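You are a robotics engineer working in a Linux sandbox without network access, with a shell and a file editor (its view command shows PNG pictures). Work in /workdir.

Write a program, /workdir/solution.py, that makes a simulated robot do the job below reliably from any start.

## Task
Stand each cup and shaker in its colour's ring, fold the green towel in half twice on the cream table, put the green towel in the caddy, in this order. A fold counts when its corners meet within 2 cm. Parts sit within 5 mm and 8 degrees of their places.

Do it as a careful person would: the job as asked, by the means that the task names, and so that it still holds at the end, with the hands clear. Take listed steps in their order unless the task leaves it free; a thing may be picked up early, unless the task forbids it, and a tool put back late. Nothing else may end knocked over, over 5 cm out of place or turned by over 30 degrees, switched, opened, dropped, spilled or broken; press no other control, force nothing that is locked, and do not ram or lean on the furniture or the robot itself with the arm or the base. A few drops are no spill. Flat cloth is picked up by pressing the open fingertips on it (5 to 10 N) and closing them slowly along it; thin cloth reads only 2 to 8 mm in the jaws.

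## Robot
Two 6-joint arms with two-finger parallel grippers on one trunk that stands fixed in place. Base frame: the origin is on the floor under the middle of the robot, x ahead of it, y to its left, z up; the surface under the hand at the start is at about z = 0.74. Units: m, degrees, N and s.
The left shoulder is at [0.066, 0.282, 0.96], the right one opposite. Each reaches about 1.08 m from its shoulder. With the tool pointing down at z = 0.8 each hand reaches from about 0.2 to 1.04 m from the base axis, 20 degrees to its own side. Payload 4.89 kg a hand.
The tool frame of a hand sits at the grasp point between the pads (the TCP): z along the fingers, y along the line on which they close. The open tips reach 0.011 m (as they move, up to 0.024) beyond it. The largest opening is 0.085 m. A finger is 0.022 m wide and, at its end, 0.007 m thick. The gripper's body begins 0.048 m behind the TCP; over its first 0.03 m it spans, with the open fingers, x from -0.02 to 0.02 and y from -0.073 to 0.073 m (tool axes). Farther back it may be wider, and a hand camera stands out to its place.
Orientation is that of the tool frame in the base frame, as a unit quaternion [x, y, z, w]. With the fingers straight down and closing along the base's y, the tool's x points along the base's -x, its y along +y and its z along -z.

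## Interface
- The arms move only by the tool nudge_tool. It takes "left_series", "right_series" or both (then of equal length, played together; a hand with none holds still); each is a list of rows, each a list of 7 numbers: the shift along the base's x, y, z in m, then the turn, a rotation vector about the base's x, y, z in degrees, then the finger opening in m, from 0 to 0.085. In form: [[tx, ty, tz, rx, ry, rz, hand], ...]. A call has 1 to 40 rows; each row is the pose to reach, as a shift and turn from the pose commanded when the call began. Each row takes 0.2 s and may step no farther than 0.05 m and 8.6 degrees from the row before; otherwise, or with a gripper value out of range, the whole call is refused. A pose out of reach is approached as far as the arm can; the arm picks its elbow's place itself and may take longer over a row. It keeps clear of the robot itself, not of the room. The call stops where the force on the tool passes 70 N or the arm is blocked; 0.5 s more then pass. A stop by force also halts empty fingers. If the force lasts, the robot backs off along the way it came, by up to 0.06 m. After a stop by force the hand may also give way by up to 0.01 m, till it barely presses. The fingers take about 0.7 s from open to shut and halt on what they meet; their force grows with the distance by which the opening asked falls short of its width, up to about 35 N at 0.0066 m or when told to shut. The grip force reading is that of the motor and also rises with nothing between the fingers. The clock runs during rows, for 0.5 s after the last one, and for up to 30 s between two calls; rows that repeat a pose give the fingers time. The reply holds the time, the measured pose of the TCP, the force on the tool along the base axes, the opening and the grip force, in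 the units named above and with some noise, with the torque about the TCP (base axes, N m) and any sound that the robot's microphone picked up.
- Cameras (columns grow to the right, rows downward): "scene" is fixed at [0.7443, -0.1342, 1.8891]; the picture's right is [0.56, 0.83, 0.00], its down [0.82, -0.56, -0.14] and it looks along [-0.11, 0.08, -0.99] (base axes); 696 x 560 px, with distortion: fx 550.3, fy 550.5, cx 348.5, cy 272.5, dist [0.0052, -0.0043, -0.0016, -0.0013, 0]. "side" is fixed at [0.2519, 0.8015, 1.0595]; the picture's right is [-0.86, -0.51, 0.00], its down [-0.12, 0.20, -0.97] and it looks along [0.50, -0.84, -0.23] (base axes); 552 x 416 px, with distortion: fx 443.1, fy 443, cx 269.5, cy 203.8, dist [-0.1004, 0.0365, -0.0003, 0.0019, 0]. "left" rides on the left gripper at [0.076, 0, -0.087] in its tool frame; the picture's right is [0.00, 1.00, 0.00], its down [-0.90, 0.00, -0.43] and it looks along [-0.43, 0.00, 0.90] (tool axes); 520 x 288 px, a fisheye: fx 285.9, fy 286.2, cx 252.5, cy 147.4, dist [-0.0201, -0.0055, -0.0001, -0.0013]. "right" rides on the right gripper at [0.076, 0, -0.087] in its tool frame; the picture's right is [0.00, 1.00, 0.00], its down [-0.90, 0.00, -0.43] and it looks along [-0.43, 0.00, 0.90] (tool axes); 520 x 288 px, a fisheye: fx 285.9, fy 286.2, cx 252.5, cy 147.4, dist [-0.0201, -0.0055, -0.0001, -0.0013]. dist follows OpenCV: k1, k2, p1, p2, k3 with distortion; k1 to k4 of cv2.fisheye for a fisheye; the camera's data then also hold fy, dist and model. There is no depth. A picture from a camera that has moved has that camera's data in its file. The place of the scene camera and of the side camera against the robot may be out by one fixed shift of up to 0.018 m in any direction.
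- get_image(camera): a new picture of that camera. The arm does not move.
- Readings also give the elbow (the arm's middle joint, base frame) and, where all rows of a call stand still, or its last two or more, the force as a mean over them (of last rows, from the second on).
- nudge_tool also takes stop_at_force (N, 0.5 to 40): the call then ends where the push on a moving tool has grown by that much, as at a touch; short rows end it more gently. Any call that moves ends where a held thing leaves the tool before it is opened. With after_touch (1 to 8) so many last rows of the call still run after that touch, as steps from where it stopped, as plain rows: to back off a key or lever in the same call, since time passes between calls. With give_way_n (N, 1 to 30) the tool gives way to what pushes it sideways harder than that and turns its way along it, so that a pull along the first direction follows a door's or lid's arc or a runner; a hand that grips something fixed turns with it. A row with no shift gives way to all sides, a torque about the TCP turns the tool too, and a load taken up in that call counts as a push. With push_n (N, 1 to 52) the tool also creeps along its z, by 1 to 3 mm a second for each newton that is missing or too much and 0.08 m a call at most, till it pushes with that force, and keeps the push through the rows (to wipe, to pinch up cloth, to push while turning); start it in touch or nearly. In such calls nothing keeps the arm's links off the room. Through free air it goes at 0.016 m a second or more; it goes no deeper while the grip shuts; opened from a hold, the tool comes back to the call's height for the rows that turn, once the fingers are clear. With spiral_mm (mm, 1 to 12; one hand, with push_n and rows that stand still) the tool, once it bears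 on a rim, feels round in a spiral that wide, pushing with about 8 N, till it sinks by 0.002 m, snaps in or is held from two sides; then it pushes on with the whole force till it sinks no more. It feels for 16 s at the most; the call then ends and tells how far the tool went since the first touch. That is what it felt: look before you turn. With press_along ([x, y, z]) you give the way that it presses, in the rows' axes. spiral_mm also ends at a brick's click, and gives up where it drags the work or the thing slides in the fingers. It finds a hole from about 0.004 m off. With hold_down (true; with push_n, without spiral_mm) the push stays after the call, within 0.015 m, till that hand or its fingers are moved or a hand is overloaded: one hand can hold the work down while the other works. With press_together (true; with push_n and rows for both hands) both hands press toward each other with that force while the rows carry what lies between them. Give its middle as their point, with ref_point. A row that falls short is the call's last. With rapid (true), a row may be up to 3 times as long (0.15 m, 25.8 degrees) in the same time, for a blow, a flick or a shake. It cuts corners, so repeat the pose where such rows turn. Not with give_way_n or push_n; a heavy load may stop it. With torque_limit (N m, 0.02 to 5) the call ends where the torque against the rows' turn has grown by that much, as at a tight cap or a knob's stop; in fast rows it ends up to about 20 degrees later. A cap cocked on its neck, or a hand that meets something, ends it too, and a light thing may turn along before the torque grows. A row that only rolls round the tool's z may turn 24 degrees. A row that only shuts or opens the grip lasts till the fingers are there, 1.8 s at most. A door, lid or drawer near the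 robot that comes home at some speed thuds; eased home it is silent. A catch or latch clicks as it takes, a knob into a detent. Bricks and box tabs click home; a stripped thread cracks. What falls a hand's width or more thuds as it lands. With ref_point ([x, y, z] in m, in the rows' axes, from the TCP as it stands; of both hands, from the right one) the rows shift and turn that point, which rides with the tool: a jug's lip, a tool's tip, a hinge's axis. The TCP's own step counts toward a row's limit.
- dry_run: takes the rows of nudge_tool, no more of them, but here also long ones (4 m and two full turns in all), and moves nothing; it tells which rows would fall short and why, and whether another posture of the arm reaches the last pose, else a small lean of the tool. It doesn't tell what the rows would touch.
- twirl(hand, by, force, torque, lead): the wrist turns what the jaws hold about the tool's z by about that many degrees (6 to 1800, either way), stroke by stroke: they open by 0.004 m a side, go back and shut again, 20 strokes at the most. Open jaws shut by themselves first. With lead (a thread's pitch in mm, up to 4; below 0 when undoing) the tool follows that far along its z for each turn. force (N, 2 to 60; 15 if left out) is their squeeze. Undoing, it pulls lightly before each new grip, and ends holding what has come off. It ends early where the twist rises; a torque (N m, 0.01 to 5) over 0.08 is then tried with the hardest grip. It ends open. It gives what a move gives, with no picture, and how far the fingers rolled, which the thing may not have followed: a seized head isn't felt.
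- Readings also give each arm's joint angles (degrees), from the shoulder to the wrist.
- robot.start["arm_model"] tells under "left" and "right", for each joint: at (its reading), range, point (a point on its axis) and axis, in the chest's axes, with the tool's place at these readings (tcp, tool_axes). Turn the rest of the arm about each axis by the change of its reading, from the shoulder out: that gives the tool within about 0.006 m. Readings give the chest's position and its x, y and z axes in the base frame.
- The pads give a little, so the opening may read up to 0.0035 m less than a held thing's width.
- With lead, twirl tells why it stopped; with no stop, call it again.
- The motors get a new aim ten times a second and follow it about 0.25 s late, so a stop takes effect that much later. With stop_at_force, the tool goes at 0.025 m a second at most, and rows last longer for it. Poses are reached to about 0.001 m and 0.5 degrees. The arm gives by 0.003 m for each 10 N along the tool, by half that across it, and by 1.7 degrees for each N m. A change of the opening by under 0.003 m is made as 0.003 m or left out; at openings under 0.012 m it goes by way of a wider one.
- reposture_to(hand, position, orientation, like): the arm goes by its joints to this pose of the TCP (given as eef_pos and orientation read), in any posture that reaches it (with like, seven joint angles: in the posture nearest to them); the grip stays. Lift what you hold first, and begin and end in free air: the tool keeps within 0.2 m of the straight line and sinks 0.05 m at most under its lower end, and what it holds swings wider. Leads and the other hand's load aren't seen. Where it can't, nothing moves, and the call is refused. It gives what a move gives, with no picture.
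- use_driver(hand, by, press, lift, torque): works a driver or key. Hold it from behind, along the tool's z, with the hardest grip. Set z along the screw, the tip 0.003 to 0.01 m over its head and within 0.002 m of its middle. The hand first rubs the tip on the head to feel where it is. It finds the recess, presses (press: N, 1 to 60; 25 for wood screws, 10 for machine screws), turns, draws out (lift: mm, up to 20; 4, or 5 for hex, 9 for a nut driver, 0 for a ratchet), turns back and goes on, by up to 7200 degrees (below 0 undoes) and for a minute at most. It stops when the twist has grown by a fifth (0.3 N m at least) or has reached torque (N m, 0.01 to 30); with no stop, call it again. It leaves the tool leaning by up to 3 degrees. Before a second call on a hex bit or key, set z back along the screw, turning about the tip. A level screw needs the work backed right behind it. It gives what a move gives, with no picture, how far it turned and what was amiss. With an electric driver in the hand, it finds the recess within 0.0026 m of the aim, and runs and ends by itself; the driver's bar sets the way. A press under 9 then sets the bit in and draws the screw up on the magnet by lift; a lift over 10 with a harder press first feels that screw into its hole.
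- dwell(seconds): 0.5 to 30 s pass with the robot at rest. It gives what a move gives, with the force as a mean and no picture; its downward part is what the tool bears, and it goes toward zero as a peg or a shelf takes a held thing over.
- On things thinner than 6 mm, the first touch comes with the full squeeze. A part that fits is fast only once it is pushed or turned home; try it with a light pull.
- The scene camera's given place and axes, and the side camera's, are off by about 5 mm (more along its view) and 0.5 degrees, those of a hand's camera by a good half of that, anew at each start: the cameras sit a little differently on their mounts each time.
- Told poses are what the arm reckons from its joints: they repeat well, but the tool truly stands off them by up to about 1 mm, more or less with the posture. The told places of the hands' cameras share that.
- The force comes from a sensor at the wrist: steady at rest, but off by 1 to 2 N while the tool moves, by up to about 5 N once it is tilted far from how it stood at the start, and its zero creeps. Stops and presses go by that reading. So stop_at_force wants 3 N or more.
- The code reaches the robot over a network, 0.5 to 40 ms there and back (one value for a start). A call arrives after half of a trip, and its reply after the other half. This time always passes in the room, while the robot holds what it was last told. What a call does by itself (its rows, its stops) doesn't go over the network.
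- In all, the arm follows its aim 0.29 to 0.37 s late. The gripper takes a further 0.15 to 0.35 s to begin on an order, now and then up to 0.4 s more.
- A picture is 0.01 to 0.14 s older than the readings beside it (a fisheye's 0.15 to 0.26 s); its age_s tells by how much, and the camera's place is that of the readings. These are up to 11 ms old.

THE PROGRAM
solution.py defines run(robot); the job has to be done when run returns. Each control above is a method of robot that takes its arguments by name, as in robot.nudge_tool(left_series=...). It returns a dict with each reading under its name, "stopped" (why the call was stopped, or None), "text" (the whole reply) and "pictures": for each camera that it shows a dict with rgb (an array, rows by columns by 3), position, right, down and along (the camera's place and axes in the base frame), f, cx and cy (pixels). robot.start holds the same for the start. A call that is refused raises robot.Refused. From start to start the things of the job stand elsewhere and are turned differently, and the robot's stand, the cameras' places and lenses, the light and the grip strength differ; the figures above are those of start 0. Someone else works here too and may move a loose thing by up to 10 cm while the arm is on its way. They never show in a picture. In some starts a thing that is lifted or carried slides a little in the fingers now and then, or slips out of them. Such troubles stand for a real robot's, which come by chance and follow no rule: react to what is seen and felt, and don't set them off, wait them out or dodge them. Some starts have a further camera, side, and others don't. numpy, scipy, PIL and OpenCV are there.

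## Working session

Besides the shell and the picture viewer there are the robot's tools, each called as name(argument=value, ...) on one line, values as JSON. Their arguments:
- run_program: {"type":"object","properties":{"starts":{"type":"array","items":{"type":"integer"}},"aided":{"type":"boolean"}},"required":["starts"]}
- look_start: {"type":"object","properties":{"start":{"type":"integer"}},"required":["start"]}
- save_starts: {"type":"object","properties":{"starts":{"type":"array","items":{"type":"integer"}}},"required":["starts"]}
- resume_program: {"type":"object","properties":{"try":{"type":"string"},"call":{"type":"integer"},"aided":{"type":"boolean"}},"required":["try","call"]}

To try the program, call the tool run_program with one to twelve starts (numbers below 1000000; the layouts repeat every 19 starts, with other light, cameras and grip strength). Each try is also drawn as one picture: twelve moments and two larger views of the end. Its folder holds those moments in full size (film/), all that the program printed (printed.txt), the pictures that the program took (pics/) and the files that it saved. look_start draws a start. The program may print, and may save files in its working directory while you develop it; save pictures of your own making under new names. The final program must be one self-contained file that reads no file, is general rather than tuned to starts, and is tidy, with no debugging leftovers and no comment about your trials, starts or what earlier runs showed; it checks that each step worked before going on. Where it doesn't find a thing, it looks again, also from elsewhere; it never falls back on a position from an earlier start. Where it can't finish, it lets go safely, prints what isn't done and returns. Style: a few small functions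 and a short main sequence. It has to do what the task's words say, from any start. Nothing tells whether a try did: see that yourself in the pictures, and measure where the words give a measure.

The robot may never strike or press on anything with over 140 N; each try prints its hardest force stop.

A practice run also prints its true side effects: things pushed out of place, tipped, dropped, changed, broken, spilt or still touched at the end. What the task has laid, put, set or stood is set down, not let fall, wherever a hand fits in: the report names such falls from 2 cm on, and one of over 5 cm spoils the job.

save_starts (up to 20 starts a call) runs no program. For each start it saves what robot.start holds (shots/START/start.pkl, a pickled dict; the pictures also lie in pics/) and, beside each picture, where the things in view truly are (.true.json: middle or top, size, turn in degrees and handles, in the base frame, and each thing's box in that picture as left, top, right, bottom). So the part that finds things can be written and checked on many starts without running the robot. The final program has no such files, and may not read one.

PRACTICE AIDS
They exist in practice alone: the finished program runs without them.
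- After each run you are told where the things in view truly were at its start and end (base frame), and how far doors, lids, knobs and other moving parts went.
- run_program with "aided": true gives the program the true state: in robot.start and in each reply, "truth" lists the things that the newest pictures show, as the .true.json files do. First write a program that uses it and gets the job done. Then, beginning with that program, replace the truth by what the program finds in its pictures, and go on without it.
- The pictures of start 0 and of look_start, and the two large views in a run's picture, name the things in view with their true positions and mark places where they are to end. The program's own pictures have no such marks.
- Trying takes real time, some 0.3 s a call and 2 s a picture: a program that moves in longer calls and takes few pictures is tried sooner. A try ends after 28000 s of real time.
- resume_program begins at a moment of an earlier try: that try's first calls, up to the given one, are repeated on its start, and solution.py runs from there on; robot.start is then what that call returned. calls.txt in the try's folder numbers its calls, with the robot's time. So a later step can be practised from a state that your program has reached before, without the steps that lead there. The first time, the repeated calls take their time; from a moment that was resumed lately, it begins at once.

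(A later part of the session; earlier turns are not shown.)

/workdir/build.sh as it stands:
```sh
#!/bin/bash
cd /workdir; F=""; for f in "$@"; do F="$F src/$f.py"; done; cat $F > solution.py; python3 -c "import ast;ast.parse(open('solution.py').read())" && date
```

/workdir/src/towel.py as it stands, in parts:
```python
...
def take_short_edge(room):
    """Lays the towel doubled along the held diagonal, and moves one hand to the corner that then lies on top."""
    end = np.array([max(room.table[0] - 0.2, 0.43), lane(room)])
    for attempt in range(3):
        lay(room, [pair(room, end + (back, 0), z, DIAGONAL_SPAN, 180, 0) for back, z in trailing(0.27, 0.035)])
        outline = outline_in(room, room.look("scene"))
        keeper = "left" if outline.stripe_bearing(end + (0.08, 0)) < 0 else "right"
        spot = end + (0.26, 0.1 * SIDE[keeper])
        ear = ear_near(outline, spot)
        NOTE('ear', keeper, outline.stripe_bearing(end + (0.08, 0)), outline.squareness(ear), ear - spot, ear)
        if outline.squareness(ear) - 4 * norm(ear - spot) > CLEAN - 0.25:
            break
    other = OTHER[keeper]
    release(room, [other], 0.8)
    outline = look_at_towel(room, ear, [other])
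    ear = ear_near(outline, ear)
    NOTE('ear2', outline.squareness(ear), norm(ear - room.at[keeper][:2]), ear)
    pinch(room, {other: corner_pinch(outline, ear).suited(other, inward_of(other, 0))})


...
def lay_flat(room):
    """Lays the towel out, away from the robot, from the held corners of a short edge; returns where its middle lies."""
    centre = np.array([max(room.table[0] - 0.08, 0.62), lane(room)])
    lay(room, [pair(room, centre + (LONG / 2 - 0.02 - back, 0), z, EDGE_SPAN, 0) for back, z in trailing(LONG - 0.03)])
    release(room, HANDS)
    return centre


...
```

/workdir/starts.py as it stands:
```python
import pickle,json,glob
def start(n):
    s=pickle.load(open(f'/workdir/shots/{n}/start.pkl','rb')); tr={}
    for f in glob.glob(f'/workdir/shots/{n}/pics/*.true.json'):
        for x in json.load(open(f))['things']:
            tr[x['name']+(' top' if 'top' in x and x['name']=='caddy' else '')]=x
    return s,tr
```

```bash
cd /workdir && cat src/core.py src/move.py src/plan.py src/caddy.py
```

```text
"""Stands the cups and shakers in their rings, folds the towel twice and lays it in the caddy."""
from collections import Counter
from copy import copy
from dataclasses import dataclass, replace

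import cv2
import numpy as np
from scipy import ndimage
from scipy.optimize import linear_sum_assignment
from scipy.spatial import cKDTree
from scipy.spatial.transform import Rotation as Rot

HANDS = ("left", "right")
SIDE = {"left": 1.0, "right": -1.0}
OTHER = {"left": "right", "right": "left"}
UP = np.array([0.0, 0.0, 1.0])
TABLE_Z = 0.74
TABLE_HALF = np.array([0.4, 0.6])
FULL_OPEN = 0.085


class Failed(Exception):
    """A step did not work and cannot be repaired."""


class Mishap(Exception):
    """A step did not work and can be begun again."""


def norm(v):
    return np.linalg.norm(v, axis=-1)


def unit(v):
    v = np.asarray(v, float)
    return v / np.maximum(norm(v), 1e-12)[..., None]


def dot(a, b):
    return (a * b).sum(axis=-1)


def heading(degrees):
    return np.stack([np.cos(np.radians(degrees)), np.sin(np.radians(degrees))], axis=-1)


def bearing(v):
    return np.degrees(np.arctan2(np.asarray(v)[..., 1], np.asarray(v)[..., 0]))


def wrap(degrees, period=360.0):
    return (degrees + period / 2) % period - period / 2


def across(v):
    return np.stack([-v[..., 1], v[..., 0]], axis=-1)


def turned(xy, degrees):
    xy, (c, s) = np.asarray(xy, float), heading(degrees)
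    return c * xy + s * across(xy)


def at_height(xy, z):
    xy = np.asarray(xy, float)[..., :2]
    return np.concatenate([xy, np.broadcast_to(z, xy.shape[:-1])[..., None]], axis=-1)


# ---------------------------------------------------------------- arms
# A pose is [x, y, z, lean_x, lean_y, yaw, opening]: the tool hangs straight down, is turned by
# yaw about the vertical, and then its wrist leans toward (lean_x, lean_y) by that many degrees.

DOWN = Rot.from_quat([0, 1, 0, 0])


def pose(xy, z, yaw=0.0, opening=FULL_OPEN, lean=(0.0, 0.0)):
    return np.array([xy[0], xy[1], z, lean[0], lean[1], yaw, opening], float)


def leaning(lean):
    return Rot.from_rotvec(at_height(across(lean), 0.0), degrees=True)


def rotation(q):
    return leaning(q[..., 3:5]) * Rot.from_rotvec(q[..., 5:6] * UP, degrees=True) * DOWN


def pose_of(position, turn, opening, near_yaw=0.0):
    back = -turn.apply(UP)
    lean = unit(back[..., :2]) * np.degrees(np.arccos(np.clip(back[..., 2:], -1, 1)))
    yaw = near_yaw + wrap(bearing((leaning(-lean) * turn).apply([-1, 0, 0])) - near_yaw)
    return np.concatenate([position, lean, np.stack(np.broadcast_arrays(yaw, opening), axis=-1)], axis=-1)


def shifted(q, by):
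    q = q.copy()
    q[..., :np.shape(by)[-1]] += by
    return q


def raised(q, by):
    return shifted(q, np.multiply.outer(by, UP))


def opened(q, opening):
    q = q.copy()
    q[..., 6] = opening
    return q


def tip_reach(opening):
    """How far the fingertips stand beyond the TCP."""
    return np.sqrt(0.0575 ** 2 - (opening / 2 - 0.0055) ** 2) - 0.033


class Rig:
    """Moves both arms through lists of poses and keeps track of where they were sent."""

    def __init__(self, robot):
        self.robot = robot
        self.reply = robot.start
        self.at = {h: pose((0, 0), 0, opening=min(robot.start[h + "_width"], FULL_OPEN)) for h in HANDS}
        self.at = {h: self.measured(h) for h in HANDS}

    def measured(self, hand):
        turn = Rot.from_quat(self.reply[hand + "_orientation"])
        return pose_of(self.reply[hand + "_eef_pos"], turn, self.at[hand][6], self.at[hand][5])

    def width(self, hand):
        return self.reply[hand + "_width"]

    def force(self, hand):
        return np.array(self.reply.get(hand + "_mean force", self.reply[hand + "_force"]))

    def move(self, paths, step=0.048, hold=0, **options):
        """Plays {hand: [poses]} together; returns why it ended early, or None."""
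        hands = list(paths)
        last, rows = np.array([self.at[h] for h in hands]), []
        for i in range(max(len(path) for path in paths.values())):
            goal = np.array([paths[h][min(i, len(paths[h]) - 1)] for h in hands])
            d = goal - last
            n = max(norm(d[:, :3]).max() / step, np.hypot(norm(d[:, 3:5]), 1.3 * d[:, 5]).max() / 8.3, 1)
            n = int(np.ceil(n - 1e-6))
            rows += [last + d * k / n for k in range(1, n + 1)]
            last = goal
        rows += rows[-1:] * hold
        while rows:
            swing = [abs(row - rows[0])[:, 3:6].sum(axis=1).max() for row in rows[:40]]
            count = next((i for i, s in enumerate(swing) if s > 160), len(swing))
            stop = self.play(hands, np.array(rows[:count]), options)
            if stop:
                return stop
            rows = rows[count:]
        return None

    def play(self, hands, rows, options):
        series = {}
        for i, h in enumerate(hands):
            turns = (rotation(rows[:, i]) * rotation(self.at[h]).inv()).as_rotvec(degrees=True)
            series[h + "_series"] = np.column_stack(
                [rows[:, i, :3] - self.at[h][:3], turns, np.clip(rows[:, i, 6], 0, FULL_OPEN)]).tolist()
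        try:
            self.reply = self.robot.nudge_tool(**series, **options)
        except self.robot.Refused as refusal:
            return f"refused: {refusal}"
        stop = self.reply["stopped"]
        for i, h in enumerate(hands):
            self.at[h] = rows[np.argmin(norm(rows[:, i, :3] - self.reply[h + "_eef_pos"])) if stop else -1, i].copy()
            self.at[h][6] = rows[-1, i, 6]
            real = self.measured(h)
            off = norm(real[:3] - self.at[h][:3])
            if off > 0.008 or (rotation(real) * rotation(self.at[h]).inv()).magnitude() > 0.07:
                stop = stop or "fell short"
            if stop or (off > 0.0007 and norm(self.force(h)) < 3):
                self.at[h] = real
        return stop

    def go(self, hand, *path, **options):
        return self.move({hand: path}, **options)

    def grip(self, hands, opening):
        self.move({h: [opened(self.at[h], opening)] for h in hands})

    def pictures(self, *cameras):
        self.reply = self.robot.dwell(seconds=0.5)
        return [self.robot.get_image(camera=camera)["pictures"][camera] for camera in cameras]


def hand_spheres(opening):
    """Spheres (x, y, z, radius in the tool frame) that enclose fingers, palm, camera and wrist."""
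    half, tip = opening / 2, tip_reach(opening)
    finger = [(x, half + r, tip - back, r) for x in (-0.007, 0.007)
              for back, r in ((0.004, 0.004), (0.016, 0.005), (0.03, 0.007))]
    finger += [(0, half + 0.013, tip - 0.046, 0.015), (0, 0.03 + 0.55 * half, -0.068, 0.021)]
    body = [(0, 0, -0.09, 0.04), (0, 0, -0.14, 0.042), (0, 0, -0.19, 0.046), (0, 0, -0.255, 0.06),
            (0.082, 0, -0.1, 0.027), (0.05, 0, -0.12, 0.025)]
    return np.array(finger + [(x, -y, z, r) for x, y, z, r in finger] + body)


def shoulder(hand):
    return np.array([0.06, SIDE[hand] * 0.42, 0.96])


def arm_shape(hand, poses):
    """For each pose: the spheres of hand and wrist, their radii, the reach left and the last joint's angle."""
    axes = rotation(poses).as_matrix()
    wrist = poses[:, :3] - 0.242 * axes[:, :, 2]
    out = (wrist - shoulder(hand))[:, :2]
    swing = bearing(out) + SIDE[hand] * np.degrees(np.arcsin(np.minimum(0.134 / norm(out), 1)))
    lateral = at_height(across(heading(swing)), 0.0)
    ahead = unit(np.cross(axes[:, :, 2], lateral))
    knee = wrist - 0.1 * ahead
    forearm = knee + SIDE[hand] * 0.127 * lateral
    local = hand_spheres(poses[0, 6])
    centres = np.concatenate([poses[:, None, :3] + np.einsum("nij,kj->nki", axes, local[:, :3]),
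                              np.stack([knee, forearm, forearm + SIDE[hand] * 0.02 * lateral], axis=1)], axis=1)
    roll = np.degrees(np.arccos(np.clip(-dot(axes[:, :, 0], ahead), -1, 1)))
    return (centres, np.append(local[:, 3], [0.06, 0.06, 0.05]), 0.817 - norm(forearm - shoulder(hand)),
            np.maximum(roll, abs(poses[:, 5] - swing)))


IMPOSSIBLE = 10.0


def risk(hand, poses, table, clouds=()):
    """A cost for each pose: 0 with room to spare all round, IMPOSSIBLE or more where it cannot be taken."""
    centres, radii, reach, roll = arm_shape(hand, poses)
    x, y, z = np.moveaxis(centres - at_height(table, TABLE_Z), -1, 0)
    walls = (np.minimum(TABLE_HALF[0] - x, y + TABLE_HALF[1]) - radii).min(axis=1)
    floor = (z - radii - 0.08 * (y > TABLE_HALF[1])).min(axis=1)
    margins = [(walls - 0.005) / 0.06, floor / 0.004, (reach - 0.004) / 0.035, (0.655 - reach) / 0.025, (168 - roll) / 20]
    for tree, wanted in clouds:
        margins.append((tree.query(centres, distance_upper_bound=0.1)[0] - radii).min(axis=1) / wanted)
    lack = np.clip(1 - np.array(margins), 0, 5)
    return (lack ** 2).sum(axis=0) + IMPOSSIBLE * (lack > 1).any(axis=0)


def facing(hand, xy):
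    """The yaw at which the last joint of that arm is in the middle of its range."""
    out = np.asarray(xy)[..., :2] - shoulder(hand)[:2]
    return bearing(out) + SIDE[hand] * np.degrees(np.arcsin(np.minimum(0.134 / norm(out), 1)))


# ---------------------------------------------------------------- getting about

TRAVEL_Z = 0.905


def over(q):
    return raised(q, np.maximum(TRAVEL_Z - q[..., 2], 0))


def route(start, goal, table):
    """Up, away from the walls, across and down."""
    def inside(q):
        xy = np.minimum(np.maximum(q[:2], table + (-1, 0.19 - TABLE_HALF[1])), table + (TABLE_HALF[0] - 0.17, 1))
        return shifted(q, xy - q[:2])
    if abs(goal[5] - start[5]) < 10 and norm(goal[:2] - start[:2]) < 0.05:
        return [goal]
    return [over(start), inside(over(start)), inside(over(goal)), over(goal), goal]


LEANS = np.array([(0, 0)] + [tilt * heading(a) for tilt in range(5, 70, 5) for a in range(0, 360, 15)])


def eased(hand, q, table, clouds=()):
    """The pose with as much more lean as the arm needs to reach it and to keep off the walls."""
    poses = np.tile(q, (len(LEANS), 1))
    poses[:, 3:5] += LEANS
    return poses[np.argmin(risk(hand, poses, table, clouds) + 0.012 * norm(LEANS) + IMPOSSIBLE * (norm(poses[:, 3:5]) > 66))]


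def rest_pose(hand, table):
    return pose((0.42, table[1] + {"left": 0.48, "right": -0.32}[hand]), 1.0)


def view_pose(hand, target, distance, yaw, table):
    """A safe pose from which the hand's camera has the target in the clear part of its picture."""
    leans = [(0, 0)] + [tilt * heading(a) for tilt in (10, 20, 30, 40) for a in range(0, 360, 30)]
    poses = np.array([pose(target, 0, yaw, FULL_OPEN, lean) for lean in leans])
    poses[:, :3] = target + rotation(poses).apply([0.15 * distance - 0.01, 0, -distance])
    poses[:, 5] = facing(hand, target) + np.clip(wrap(yaw - facing(hand, target)), -145, 145)
    cost = risk(hand, poses, table) + 0.01 * norm(poses[:, 3:5])
    return poses[np.argmin(cost)] if cost.min() < IMPOSSIBLE else None


# ---------------------------------------------------------------- planning grasps

PITCHES = np.arange(-120, 121, 7.5)
SPINS = np.arange(0, 360, 15)


def hover(q):
    """Where the hand waits before a grasp, with the piece in view."""
    return shifted(q, 0.085 * unit(UP - rotation(q).apply(UP)))


def grasps(hand, piece, slack, table, clouds, shunned=()):
    """For each pitch of the tool against the piece's axis: the best pose round that axis and its cost."""
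    angles = np.stack(np.meshgrid(SPINS, PITCHES), axis=-1).reshape(-1, 2)
    turns = piece.frame() * Rot.from_euler("ZY", angles, degrees=True) * DOWN
    width = 2 * piece.radius
    spots = piece.centre + 0.009 * piece.axis - (tip_reach(width) - 0.008) * turns.apply(UP)
    poses = pose_of(spots, turns, min(width + slack, FULL_OPEN), facing(hand, piece.centre))
    cost = np.full(len(poses), 10 * IMPOSSIBLE)
    fit = norm(poses[:, 3:5]) < 61
    q = poses[fit]
    stages = (q, opened(q, width), raised(q, 0.03), (q + hover(q)) / 2, hover(q), over(q), over(hover(q)))
    if fit.any():
        cost[fit] = np.max([risk(hand, stage, table, clouds) for stage in stages], axis=0)
        cost[fit] += (norm(q[:, 3:5]) / 110) ** 2 + (abs(q[:, 5] - facing(hand, piece.centre)) / 500) ** 2
    for failed in shunned:
        cost += 0.3 * (norm(poses[:, :3] - failed[:3]) < 0.02) * ((turns * rotation(failed).inv()).magnitude() < 0.5)
    best = np.arange(len(PITCHES)) * len(SPINS) + cost.reshape(len(PITCHES), -1).argmin(axis=1)
    return poses[best], cost[best]


# ---------------------------------------------------------------- the caddy

CADDY_HALF = np.array([0.18, 0.155])
CADDY_FLOOR, PLATE_Z, CADDY_TOP = 0.746, 0.77, 0.776
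COMPARTMENT = np.array([-0.062, 0.0])
RINGS = np.array([(x, y) for x in (0.1398, 0.0757) for y in (0.105, 0.035, -0.035, -0.105)])
RING_KINDS = ["cup"] * 4 + ["shaker"] * 4
RING_INNER, RING_OUTER = np.repeat([0.029, 0.0175], 4), np.repeat([0.0344, 0.0224], 4)


@dataclass(frozen=True, eq=False)
class Caddy:
    """The caddy's place; its own x runs from the compartment to the plate with the rings."""
    centre: np.ndarray
    yaw: float

    def world(self, xy):
        return self.centre + turned(xy, self.yaw)

    def circles(self, radii):
        return at_height(self.world(RINGS[:, None] + radii[:, None, None] * heading(np.arange(0, 361, 10))), PLATE_Z)

    def cloud(self):
        xy = Grid((0, 0), CADDY_HALF, 0.005).xy.reshape(-1, 2)
        wall = (abs(xy) > CADDY_HALF - 0.007).any(axis=1)
        return at_height(self.world(xy), np.where(wall, CADDY_TOP, PLATE_Z))[wall | (xy[:, 0] > 0.048)]

    def fitted(self, views):
        """The caddy moved onto the rings in the views, and the share of their rims that agree."""
        def place(x):
            return Caddy(self.centre + x[:2], self.yaw + x[2])

        def outlines(x, view, radii):
            curves = project(view.picture, np.concatenate([place(x).circles(r) for r in radii]))
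            return curves, np.ones(curves.shape[:2], bool)

        rough = align(lambda x, view: outlines(x, view, [(RING_INNER + RING_OUTER) / 2]), views, (0.004, 0.004, 1.0),
                      (9, 6, 4), lambda view, pixels, _: sample(view.likeness("paint"), pixels))[0]
        fine, agreement = align(lambda x, view: outlines(rough + x, view, [RING_OUTER]), views, (0.002, 0.002, 0.5), (3, 2, 2))
        return place(rough + fine), agreement

    def ring_numbers(self, view):
        """Which ring has the colour of each piece."""
        colours = np.median(sample(view.colour, project(view.picture, self.circles((RING_INNER + RING_OUTER) / 2))), axis=1)
        strength, light = norm(colours[:, :2]), colours[:, 2]
        misfits = [abs(wrap(bearing(colours) - HUES[p.colour][0])) / 90 - strength if p.colour in HUES
                   else strength + (light if p.colour == "black" else -light) for p in PIECES]
        other_kind = np.array([[p.kind != kind for kind in RING_KINDS] for p in PIECES])
        return dict(zip((p.name for p in PIECES), linear_sum_assignment(np.array(misfits) + 100 * other_kind)[1]))


def find_caddy(views, grid, yaws):
    """The best place on the grid for a wooden box with painted rings."""
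    wood = overhead(grid, views, lambda view: view.likeness("wood") * view.clear, PLATE_Z)
    paint = overhead(grid, views, lambda view: view.likeness("paint") * view.clear, PLATE_Z)
    paint = cv2.morphologyEx(paint, cv2.MORPH_TOPHAT, disc(0.036 / grid.cell))
    around, found = Grid((0, 0), 0.28, grid.cell).xy, []
    for yaw in yaws:
        xy = turned(around, -yaw)
        off_ring = abs(norm(xy[:, :, None] - RINGS) - (RING_INNER + RING_OUTER) / 2).min(axis=-1)
        beyond = (abs(xy) - CADDY_HALF).max(axis=-1)
        box, rings = (beyond < 0) - 0.5 * (beyond < 0.03), 8.0 * (off_ring < 0.004)
        score = sum(cv2.filter2D(image, -1, template, borderType=cv2.BORDER_CONSTANT) for image, template in ((wood, box), (paint, rings)))
        found.append((score.max(), Caddy(grid.xy.reshape(-1, 2)[np.argmax(score)], yaw)))
    return max(found, key=lambda f: f[0])[1]
```

```bash
cd /workdir && cat src/room.py src/dev.py src/res.py src/tr.py hook0.py
```

```text
# ---------------------------------------------------------------- what is where

class Room(Rig):
    """The robot with its cameras calibrated, and what is known about the things on the table."""

    def __init__(self, robot):
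        super().__init__(robot)
        pictures = robot.start["pictures"]
        self.table = find_table(pictures["scene"])
        self.white = table_colours(pictures, self.table)
        self.mount = {h: find_mount([pictures[h]], [self.measured(h)]) for h in HANDS}
        self.grid = Grid(self.table, TABLE_HALF + 0.02, 0.005)
        self.board = self.towel = np.zeros(self.grid.xy.shape[:2], bool)
        self.caddy = self.rings = None
        self.loose, self.placed, self.pinches = {}, set(), {}

    def look(self, *cameras):
        views = []
        for camera, picture in zip(cameras, self.pictures(*cameras)):
            hands = {h: opened(self.measured(h), min(self.width(h), FULL_OPEN)) for h in HANDS}
            if camera in HANDS:
                picture = mounted(picture, hands[camera], self.mount[camera])
            views.append(View(picture, self.white[camera], hands.values()))
        return views

    def travel(self, hand, goal):
        if self.go(hand, *route(self.at[hand], goal, self.table)):
            raise Mishap("the arm was stopped on its way")

    def park(self, *hands):
        rests = {h: rest_pose(h, self.table) for h in hands}
        paths = {h: route(self.at[h], q, self.table) for h, q in rests.items() if norm(self.at[h][:3] - q[:3]) > 0.01}
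        if paths:
            self.move(paths)

    def overview(self):
        self.park(*HANDS)
        views = self.look("scene")
        self.note_flat_things(views)
        return views

    def note_flat_things(self, views):
        """Keeps track of where the towel and the board lie."""
        seen = sum(self.grid.view(view.picture, view.clear, TABLE_Z) for view in views) > 0.99
        teal = overhead(self.grid, views, lambda view: view.likeness("board") * view.clear, TABLE_Z + 0.008) > 0.45
        self.towel = towel_mask(self.grid, views, TABLE_Z + 0.005)
        self.board = np.where(seen & ~self.towel, ndimage.binary_opening(teal, iterations=3), self.board)

    def seated(self, piece):
        """The piece standing in its ring."""
        return piece.resting(self.caddy.world(RINGS[self.rings[piece.name]]), UP, CADDY_FLOOR)

    def note(self, piece):
        self.forget(piece)
        if piece.tilt < 8 and norm((piece.centre - self.seated(piece).centre) * (1, 1, 0.5)) < 0.006:
            self.placed.add(piece.name)
        else:
            self.loose[piece.name] = piece

    def forget(self, piece):
        self.loose.pop(piece.name, None)
        self.placed.discard(piece.name)

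    def missing(self):
        return [piece for piece in PIECES if piece.name not in self.loose and piece.name not in self.placed]

    def others(self, piece=None):
        known = [*self.loose.values(), *(self.seated(p) for p in PIECES if p.name in self.placed)]
        return [other for other in known if piece is None or other.name != piece.name]

    def clouds(self, piece=None):
        """What a hand has to keep clear of while it handles that piece, and by how much."""
        others = [other.cloud() for other in self.others(piece)]
        return [(cKDTree(self.caddy.cloud()), 0.004)] + ([(cKDTree(np.vstack(others)), 0.012)] if others else [])

    def in_caddy(self, xy):
        return (abs(turned(xy - self.caddy.centre, -self.caddy.yaw)) < CADDY_HALF).all(axis=-1)

    def clearance(self, taken=False):
        """For each cell of the grid, how far it lies inside the free part of the table."""
        taken = taken | self.board | self.in_caddy(self.grid.xy) | (abs(self.grid.xy - self.table) > TABLE_HALF).any(axis=-1)
        return (ndimage.distance_transform_edt(~taken) - ndimage.distance_transform_edt(taken)) * self.grid.cell


def look_around(room, spot, distance=0.28, yaws=(-90, 0, 90)):
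    """Views of that spot from several sides, by the nearer hand."""
    hand = "left" if spot[1] > room.table[1] else "right"
    room.park(OTHER[hand])
    views = []
    for yaw in sorted(yaws, key=lambda yaw: yaw * np.sign(room.at[hand][5] + 1e-3), reverse=True):
        q = view_pose(hand, at_height(spot, TABLE_Z + 0.025), distance, yaw, room.table)
        if q is not None and not room.go(hand, *route(room.at[hand], q, room.table)):
            views += room.look(hand)
    return views


def locate_caddy(room):
    """Finds the caddy in the overview and measures it from near by."""
    for distance in (0.25, 0.3, 0.2):
        rough = find_caddy(room.overview(), Grid(room.table, TABLE_HALF, 0.004), np.arange(-180, 180, 6))
        views = look_around(room, rough.world(RINGS.mean(axis=0)), distance, [0])
        if views:
            room.caddy = find_caddy(views, Grid(rough.centre, 0.3, 0.004), rough.yaw + np.arange(-9, 10, 3))
            room.caddy, agreement = room.caddy.fitted([views[0].without([p.cloud() for p in room.others()])])
            if agreement > 0.6:
                room.rings = room.rings or room.caddy.ring_numbers(views[0])
                return
    raise Failed("the caddy's rings were not found")


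def search_spots(room, hint):
    """Where to look for missing pieces: near the hint, where the overview shows their colours, then everywhere."""
    if hint is not None:
        yield hint
    views = room.overview()
    area = ~room.towel & ~room.in_caddy(room.grid.xy) & (abs(room.grid.xy - room.table) < TABLE_HALF - 0.02).all(axis=-1)
    spots = [spot for p in room.missing() if p.colour in HUES for spot in likely_spots(p.colour, views, room.grid, area, 1)]
    if spots:
        yield from [np.median(spots, axis=0), *spots]
    yield from (room.table + (x, y) for y in (0.42, 0.14, -0.14, -0.42) for x in (-0.22, 0.0, 0.22))


def locate_pieces(room, hint):
    """Looks until it is known where every cup and shaker is."""
    visited = []
    for spot in search_spots(room, hint) if room.missing() else ():
        if any(norm(spot - other) < 0.06 for other in visited):
            continue
        visited.append(spot)
        views = look_around(room, spot)
        low, high = np.maximum(spot - 0.25, room.table - TABLE_HALF), np.minimum(spot + 0.25, room.table + TABLE_HALF)
        for piece in room.missing() if views else ():
            score, found = find_piece(piece, views, Grid((low + high) / 2, (high - low) / 2, 0.005), room.others())
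            if score > 0.25:
                room.note(found)
        if not room.missing():
            return
    if room.missing():
        raise Failed("not found: " + ", ".join(piece.name for piece in room.missing()))

# ---- development only
import time, pickle, builtins
_LOG = open('log.txt', 'a')
_T0 = time.time()
def log(*a):
    _LOG.write(' '.join(str(np.round(x, 4).tolist()) if isinstance(x, (np.ndarray, float)) else str(x) for x in a) + '\n'); _LOG.flush()
class Spy:
    def __init__(s, robot):
        s.r = robot; s.start = robot.start; s.Refused = robot.Refused; s.n = 0; s.truth = {}; s.last = robot.start
        s.note(robot.start)
    def note(s, o):
        for x in o.get('truth', []) or []:
            s.truth[x['name'] + (' top' if 'top' in x and x['name'] == 'caddy' else '')] = x
    def __getattr__(s, name):
        f = getattr(s.r, name)
        def call(**kw):
            t = time.time(); s.n += 1
            o = f(**kw); s.note(o)
            if name == 'get_image':
                p = dict(o['pictures'][kw['camera']]); p['rgb'] = cv2.imencode('.png', p['rgb'][:, :, ::-1])[1]
                with open('shots.pkl', 'ab') as fh:
                    pickle.dump(dict(n=s.n, cam=kw['camera'], pic=p, truth=o.get('truth'), read={k: v for k, v in s.last.items() if k not in ('pictures', 'text', 'truth')}, tag=TAG[0]), fh)
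                tw = [x for x in o.get('truth') or [] if 'own_corners' in x]
                log('#%d' % s.n, 'pic', kw['camera'], TAG[0], *([tw[0]['own_corners'], tw[0]['lies_open']] if tw and ('towel' in TAG[0] or TAG[0].startswith('T')) else []))
            elif 't' in o:
                s.last = o
                hs = [h for h in HANDS if h + '_series' in kw] or HANDS
                log('#%d' % s.n, name[:5], 't=%.1f real=%.0f' % (o['t'], time.time() - _T0), {k: v for k, v in kw.items() if 'series' not in k} or '', (o['stopped'] or '')[:90],
                    *['| %s %s F%s w%.4f' % (h[0], o[h + '_eef_pos'], o[h + '_force'], o[h + '_width']) for h in hs], *[l for l in o['text'].split('\n') if 'sound' in l or 'heard' in l])
            return o
        return call
TAG = ['']
def tag(t):
    TAG[0] = t; log('==', t)

import os, functools, traceback
START = int(os.getcwd().split('start')[-1].split('_')[0]) if 'start' in os.getcwd() else 0
def _short(x):
    if isinstance(x, (np.ndarray, float)): return str(np.round(x, 3).tolist())
    if isinstance(x, dict): return '{' + ', '.join(f'{k}: {_short(v)}' for k, v in x.items()) + '}'
    if isinstance(x, (list, tuple)): return '(' + ', '.join(map(_short, x)) + ')'
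    if type(x).__name__ == 'Piece': return f'{x.name} {_short(x.centre)} {_short(x.axis)}'
    return str(x) if isinstance(x, (str, int, bool, type(None))) else ''
def trace(*names):
    for name in names:
        def wrap_(f, name=name):
            def g(*a, **k):
                old = TAG[0]; TAG[0] = old + '/' + name; log('==', TAG[0], *map(_short, a), _short(k) if k else '')
                try:
                    r = f(*a, **k)
                    if r is not None and _short(r): log('=>', name, _short(r))
                    return r
                except Exception as e:
                    log('!!', name, type(e).__name__, e); raise
                finally: TAG[0] = old
            return g
        globals()[name] = wrap_(globals()[name])
def NOTE(*a): log('NOTE', *a)

# ---- resumed experiments
def tc3(room): return np.array(room.robot.truth['green towel']['own_corners'])
def tc(room): return tc3(room)[:, :2]
def errs(c): return np.round(1e3 * (norm(c - np.roll(c, -1, 0)) - (LONG, SHORT, LONG, SHORT))).tolist(), np.round(1e3 * (norm(c[:2] - c[2:]) - DIAGONAL)).tolist()
def resumed(robot, run):
    room = Room.__new__(Room); Rig.__init__(room, Spy(robot))
    room.table, room.white, room.mount = pickle.load(open(f'/workdir/runs/{run}/room.pkl', 'rb'))
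    pickle.dump((room.table, room.white, room.mount), open('room.pkl', 'wb'))
    room.grid = Grid(room.table, TABLE_HALF + 0.02, 0.005); room.board = room.towel = np.zeros(room.grid.xy.shape[:2], bool)
    room.pinches, room.loose, room.placed, room.caddy = {}, {}, set(), Caddy(room.table + (0.065, -0.39), 0.0)
    return room
def peek(room, t, *cams):
    tag('T ' + t); room.pictures(*(cams or ('scene',))); c = tc3(room); log('PEEK', t, *errs(c[:, :2])); return c[:, :2]
def touch(room, spots, n=4.0, floor=0.002):
    room.move({h: [opened(over(room.at[h]), p.opening), p.pose(0.03)] for h, p in spots.items()})
    room.move({h: [p.pose(floor)] for h, p in spots.items()}, step=0.012)
    slide(room, {h: np.zeros(2) for h in spots}, n, 3)
def slide(room, by, n=4.0, hold=0):
    room.move({h: [shifted(room.at[h], d)] for h, d in by.items()}, step=0.005, push_n=n, hold=hold)
    for h in by: room.at[h] = room.measured(h)
def up(room, hands=HANDS, by=0.08): room.move({h: [raised(room.at[h], by)] for h in hands})
def pairs(c): return np.round(1e3 * np.array([c[0] - c[1], c[3] - c[2]]).ravel())
trace('pinch', 'find_towel', 'pinch_a_tip', 'take_tail', 'take_diagonal', 'take_short_edge', 'lay_flat', 'fold', 'stow')
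_outline_in = outline_in
def outline_in(room, views):
    t = room.robot.truth.get('herb shaker')
    if t and not room.placed:
        c = np.array(t['centre']); P = [Piece('green', 'cup', c + d, UP) for d in (0.004 * UP, -0.004 * UP)] if c[2] > 0.775 else [Piece('green', 'cup', c, a) for a in np.eye(3)[:2]]
        views = [v.without([p.cloud() * (1, 1, 1) for p in P]) for v in views]
    return _outline_in(room, views)
import time
_play=Rig.play; BAD=[]
def play(s,hands,rows,options):
    for i,h in enumerate(hands):
        c,rad,reach,roll=arm_shape(h,rows[:,i]); x,y,z=np.moveaxis(c-at_height(s.table,TABLE_Z),-1,0); wall=(np.minimum(0.4-x,y+0.6)-rad).min()
        if wall<0.005 or reach.min()<0.002 or reach.max()>0.66 or roll.max()>168: BAD.append('%s %s wall %.3f reach %.3f %.3f roll %.0f %s'%(TAG[0][-30:],h,wall,reach.min(),reach.max(),roll.max(),np.round(rows[-1,i],2)))
    return _play(s,hands,rows,options)
Rig.play=play
Room.look=lambda s,*c:[View(s.robot.start['pictures']['scene'],s.white['scene'])]
Caddy.fitted=lambda s,v:(s,1.0)
def locate_caddy(room):
    room.overview(); room.caddy=Caddy(room.table+(0.065,-0.39),0.0); room.rings=dict(zip([p.name for p in PIECES],[0,1,2,3,7,6,5,4])); look_around(room,room.caddy.world(RINGS.mean(0)),0.25,[0])
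class O(Outline):
    def __init__(s, centre, size, yaw, table):
        s.grid=grid=Grid(table, TABLE_HALF+0.02, 0.002); xy=turned(grid.xy-centre,-yaw)
        s.mask=(abs(xy)<np.array(size)/2).all(-1).astype(np.uint8); s.green=(s.mask*(abs((xy[...,0]+0.02)%0.08-0.02)>0.004)).astype(np.float32)
        c=max(cv2.findContours(s.mask,cv2.RETR_EXTERNAL,cv2.CHAIN_APPROX_NONE)[0],key=cv2.contourArea); s.rim=grid.xy[c[:,0,1],c[:,0,0]]; s.points=grid.xy[s.mask>0]; s.area=len(s.points)*4e-6; s.centre=s.points.mean(0)
```

```bash
cd /workdir && for n in 13 1 3 4 8 9 10 11 12 14 15 16 17 18; do python3 t_fake.py $n "$(cat hookn.py)" 2>&1 | tail -5 & done; wait
```

```text
13 T [ 0.738 -0.192] lane 0.02 MISHAP the towel lies where it cannot be pinched T
8 T [ 0.634 -0.044] lane 0.03 f1 [ 0.56 -0.01] [array([ 0.39, -0.05]), array([ 0.53, -0.19])] f2 [ 0.56 -0.01] t 243
14 T [ 0.706 -0.056] lane 0.03 f1 [ 0.59 -0.03] [array([ 0.42, -0.06]), array([ 0.55, -0.2 ])] f2 [ 0.59 -0.03] t 245
9 T [ 0.582 -0.008] lane 0.03 f1 [0.56 0.02] [array([ 0.39, -0.01]), array([ 0.53, -0.15])] f2 [0.56 0.02] t 242
1 T [ 0.658 -0.052] lane 0.03 f1 [ 0.56 -0.02] [array([ 0.39, -0.05]), array([ 0.53, -0.2 ])] f2 [ 0.56 -0.02] t 243
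11 T [0.674 0.008] lane 0.03 f1 [0.56 0.04] [array([0.39, 0.01]), array([ 0.53, -0.14])] f2 [0.56 0.04] t 243
15 T [ 0.59 -0.18] lane 0.03 f1 [ 0.56 -0.15] [array([ 0.39, -0.18]), array([ 0.53, -0.32])] f2 [ 0.56 -0.15] t 246
3 T [ 0.646 -0.12 ] lane 0.03 f1 [ 0.56 -0.09] [array([ 0.39, -0.12]), array([ 0.53, -0.26])] f2 [ 0.56 -0.09] t 248
12 T [ 0.69  -0.092] lane 0.03 f1 [ 0.57 -0.06] [array([ 0.4 , -0.09]), array([ 0.54, -0.24])] f2 [ 0.57 -0.06] t 244
10 T [ 0.59  -0.004] lane 0.03 f1 [0.56 0.03] [array([ 0.39, -0.01]), array([ 0.53, -0.15])] f2 [0.56 0.03] t 242
16 T [ 0.694 -0.004] lane 0.03 f1 [0.57 0.03] [array([ 0.41, -0.01]), array([ 0.54, -0.15])] f2 [0.57 0.03] t 244
4 T [ 0.622 -0.12 ] lane 0.03 f1 [ 0.56 -0.09] [array([ 0.39, -0.12]), array([ 0.53, -0.26])] f2 [ 0.56 -0.09] t 245
18 T [ 0.618 -0.096] lane 0.03 f1 [ 0.56 -0.07] [array([ 0.39, -0.1 ]), array([ 0.53, -0.24])] f2 [ 0.56 -0.07] t 243
17 T [ 0.586 -0.092] lane 0.03 f1 [ 0.56 -0.06] [array([ 0.39, -0.09]), array([ 0.53, -0.24])] f2 [ 0.56 -0.06] t 241
```

```bash
cd /workdir && grep -v '^#' /tmp/fake_start13/log.txt | tail -12; grep '^#' /tmp/fake_start13/log.txt | tail -4
```

```text
== T/pinch_a_tip/pinch  {right: } 
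== T/take_diagonal  
== T/take_diagonal/take_tail  right 
NOTE tail right 0.9116 0.52 [0.518, 0.02]
== T/take_diagonal/take_tail/pinch  {left: } 
NOTE span 0.51
== T/take_short_edge  
NOTE ear right 35 0.9 [0.0, 0.0] [0.798, -0.272]
NOTE ear2 0.9 0.3027 [0.798, -0.272]
== T/take_short_edge/pinch  {left: } 
!! pinch Mishap the towel lies where it cannot be pinched
!! take_short_edge Mishap the towel lies where it cannot be pinched
#49 nudge t=76.6 real=8   | l [0.538      0.083      0.79923635] F[0.0, 0.0, 0.0] w0.0020 | r [ 0.538      -0.427       0.79923635] F[0.0, 0.0, 0.0] w0.0020
#50 nudge t=77.3 real=9   | l [0.538      0.083      0.79923635] F[0.0, 0.0, 0.0] w0.0200
#51 nudge t=78.6 real=9   | l [0.538 0.083 0.905] F[0.0, 0.0, 0.0] w0.0200
#52 nudge t=80.9 real=9   | l [ 0.798 -0.102  1.06 ] F[0.0, 0.0, 0.0] w0.0850
```

```bash
cd /workdir && sed -i 's/end = np.array(\[max(room.table\[0\] - 0.2, 0.43), lane(room)\])/end = np.array([max(room.table[0] - 0.28, 0.43), max(lane(room), -0.1)])/' src/towel.py && ./build.sh core vision pieces caddy move plan room handle cloth towel dev res tr exp10 && for n in 13 32 15 3 11 0 2 5 6 7; do python3 t_fake.py $n "$(cat hookn.py)" 2>&1 | tail -5 & done; wait
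```

```text
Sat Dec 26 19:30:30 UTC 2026
    r = f(*a, **k)
  File "/workdir/solution.py", line 1328, in pinch
    if not all(p.possible(room, h) for h, p in pinches.items()):
                                               ^^^^^^^^^^^^^
AttributeError: 'NoneType' object has no attribute 'items'
    r = f(*a, **k)
  File "/workdir/solution.py", line 1328, in pinch
    if not all(p.possible(room, h) for h, p in pinches.items()):
                                               ^^^^^^^^^^^^^
AttributeError: 'NoneType' object has no attribute 'items'
3 T [ 0.646 -0.12 ] lane 0.03 f1 [ 0.56 -0.09] [array([ 0.39, -0.12]), array([ 0.53, -0.26])] f2 [ 0.56 -0.09] t 248
2 T [ 0.574 -0.124] lane 0.03 f1 [ 0.56 -0.09] [array([ 0.39, -0.13]), array([ 0.53, -0.27])] f2 [ 0.56 -0.09] t 242
15 T [ 0.59 -0.18] lane 0.03 f1 [ 0.56 -0.15] [array([ 0.39, -0.18]), array([ 0.53, -0.32])] f2 [ 0.56 -0.15] t 246
6 T [ 0.638 -0.196] lane 0.03 f1 [ 0.56 -0.17] [array([ 0.39, -0.2 ]), array([ 0.53, -0.34])] f2 [ 0.56 -0.17] t 243
5 T [ 0.63 -0.04] lane 0.03 f1 [ 0.56 -0.01] [array([ 0.39, -0.04]), array([ 0.53, -0.18])] f2 [ 0.56 -0.01] t 243
11 T [0.674 0.008] lane 0.03 f1 [0.56 0.04] [array([0.39, 0.01]), array([ 0.53, -0.14])] f2 [0.56 0.04] t 242
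7 T [0.578 0.016] lane 0.03 f1 [0.56 0.05] [array([0.39, 0.01]), array([ 0.53, -0.13])] f2 [0.56 0.05] t 242
0 T [ 0.634 -0.028] lane 0.03 f1 [0.56 0.  ] [array([ 0.39, -0.03]), array([ 0.53, -0.17])] f2 [0.56 0.  ] t 243
```

```bash
cd /workdir && sed -i 's/centre = np.array(\[max(room.table\[0\] - 0.08, 0.62), lane(room)\])/centre = np.array([max(room.table[0] - 0.115, 0.62), lane(room)])/' src/towel.py && ./build.sh core vision pieces caddy move plan room handle cloth towel dev res tr exp10 && for n in 13 32 14 6; do python3 t_fake.py $n "$(cat hookn.py)" 2>&1 | tail -5 & done; wait
```

```text
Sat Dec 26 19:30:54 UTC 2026
13 T [ 0.738 -0.192] lane 0.02 f1 [ 0.62 -0.17] [array([ 0.45, -0.2 ]), array([ 0.59, -0.35])] f2 [ 0.62 -0.17] t 249
32 T [ 0.742 -0.2  ] lane 0.025 f1 [ 0.62 -0.18] [array([ 0.45, -0.21]), array([ 0.59, -0.35])] f2 [ 0.62 -0.18] t 254
6 T [ 0.638 -0.196] lane 0.03 f1 [ 0.56 -0.17] [array([ 0.39, -0.2 ]), array([ 0.53, -0.34])] f2 [ 0.56 -0.17] t 243
14 T [ 0.706 -0.056] lane 0.03 f1 [ 0.59 -0.03] [array([ 0.42, -0.06]), array([ 0.55, -0.2 ])] f2 [ 0.59 -0.03] t 244
```

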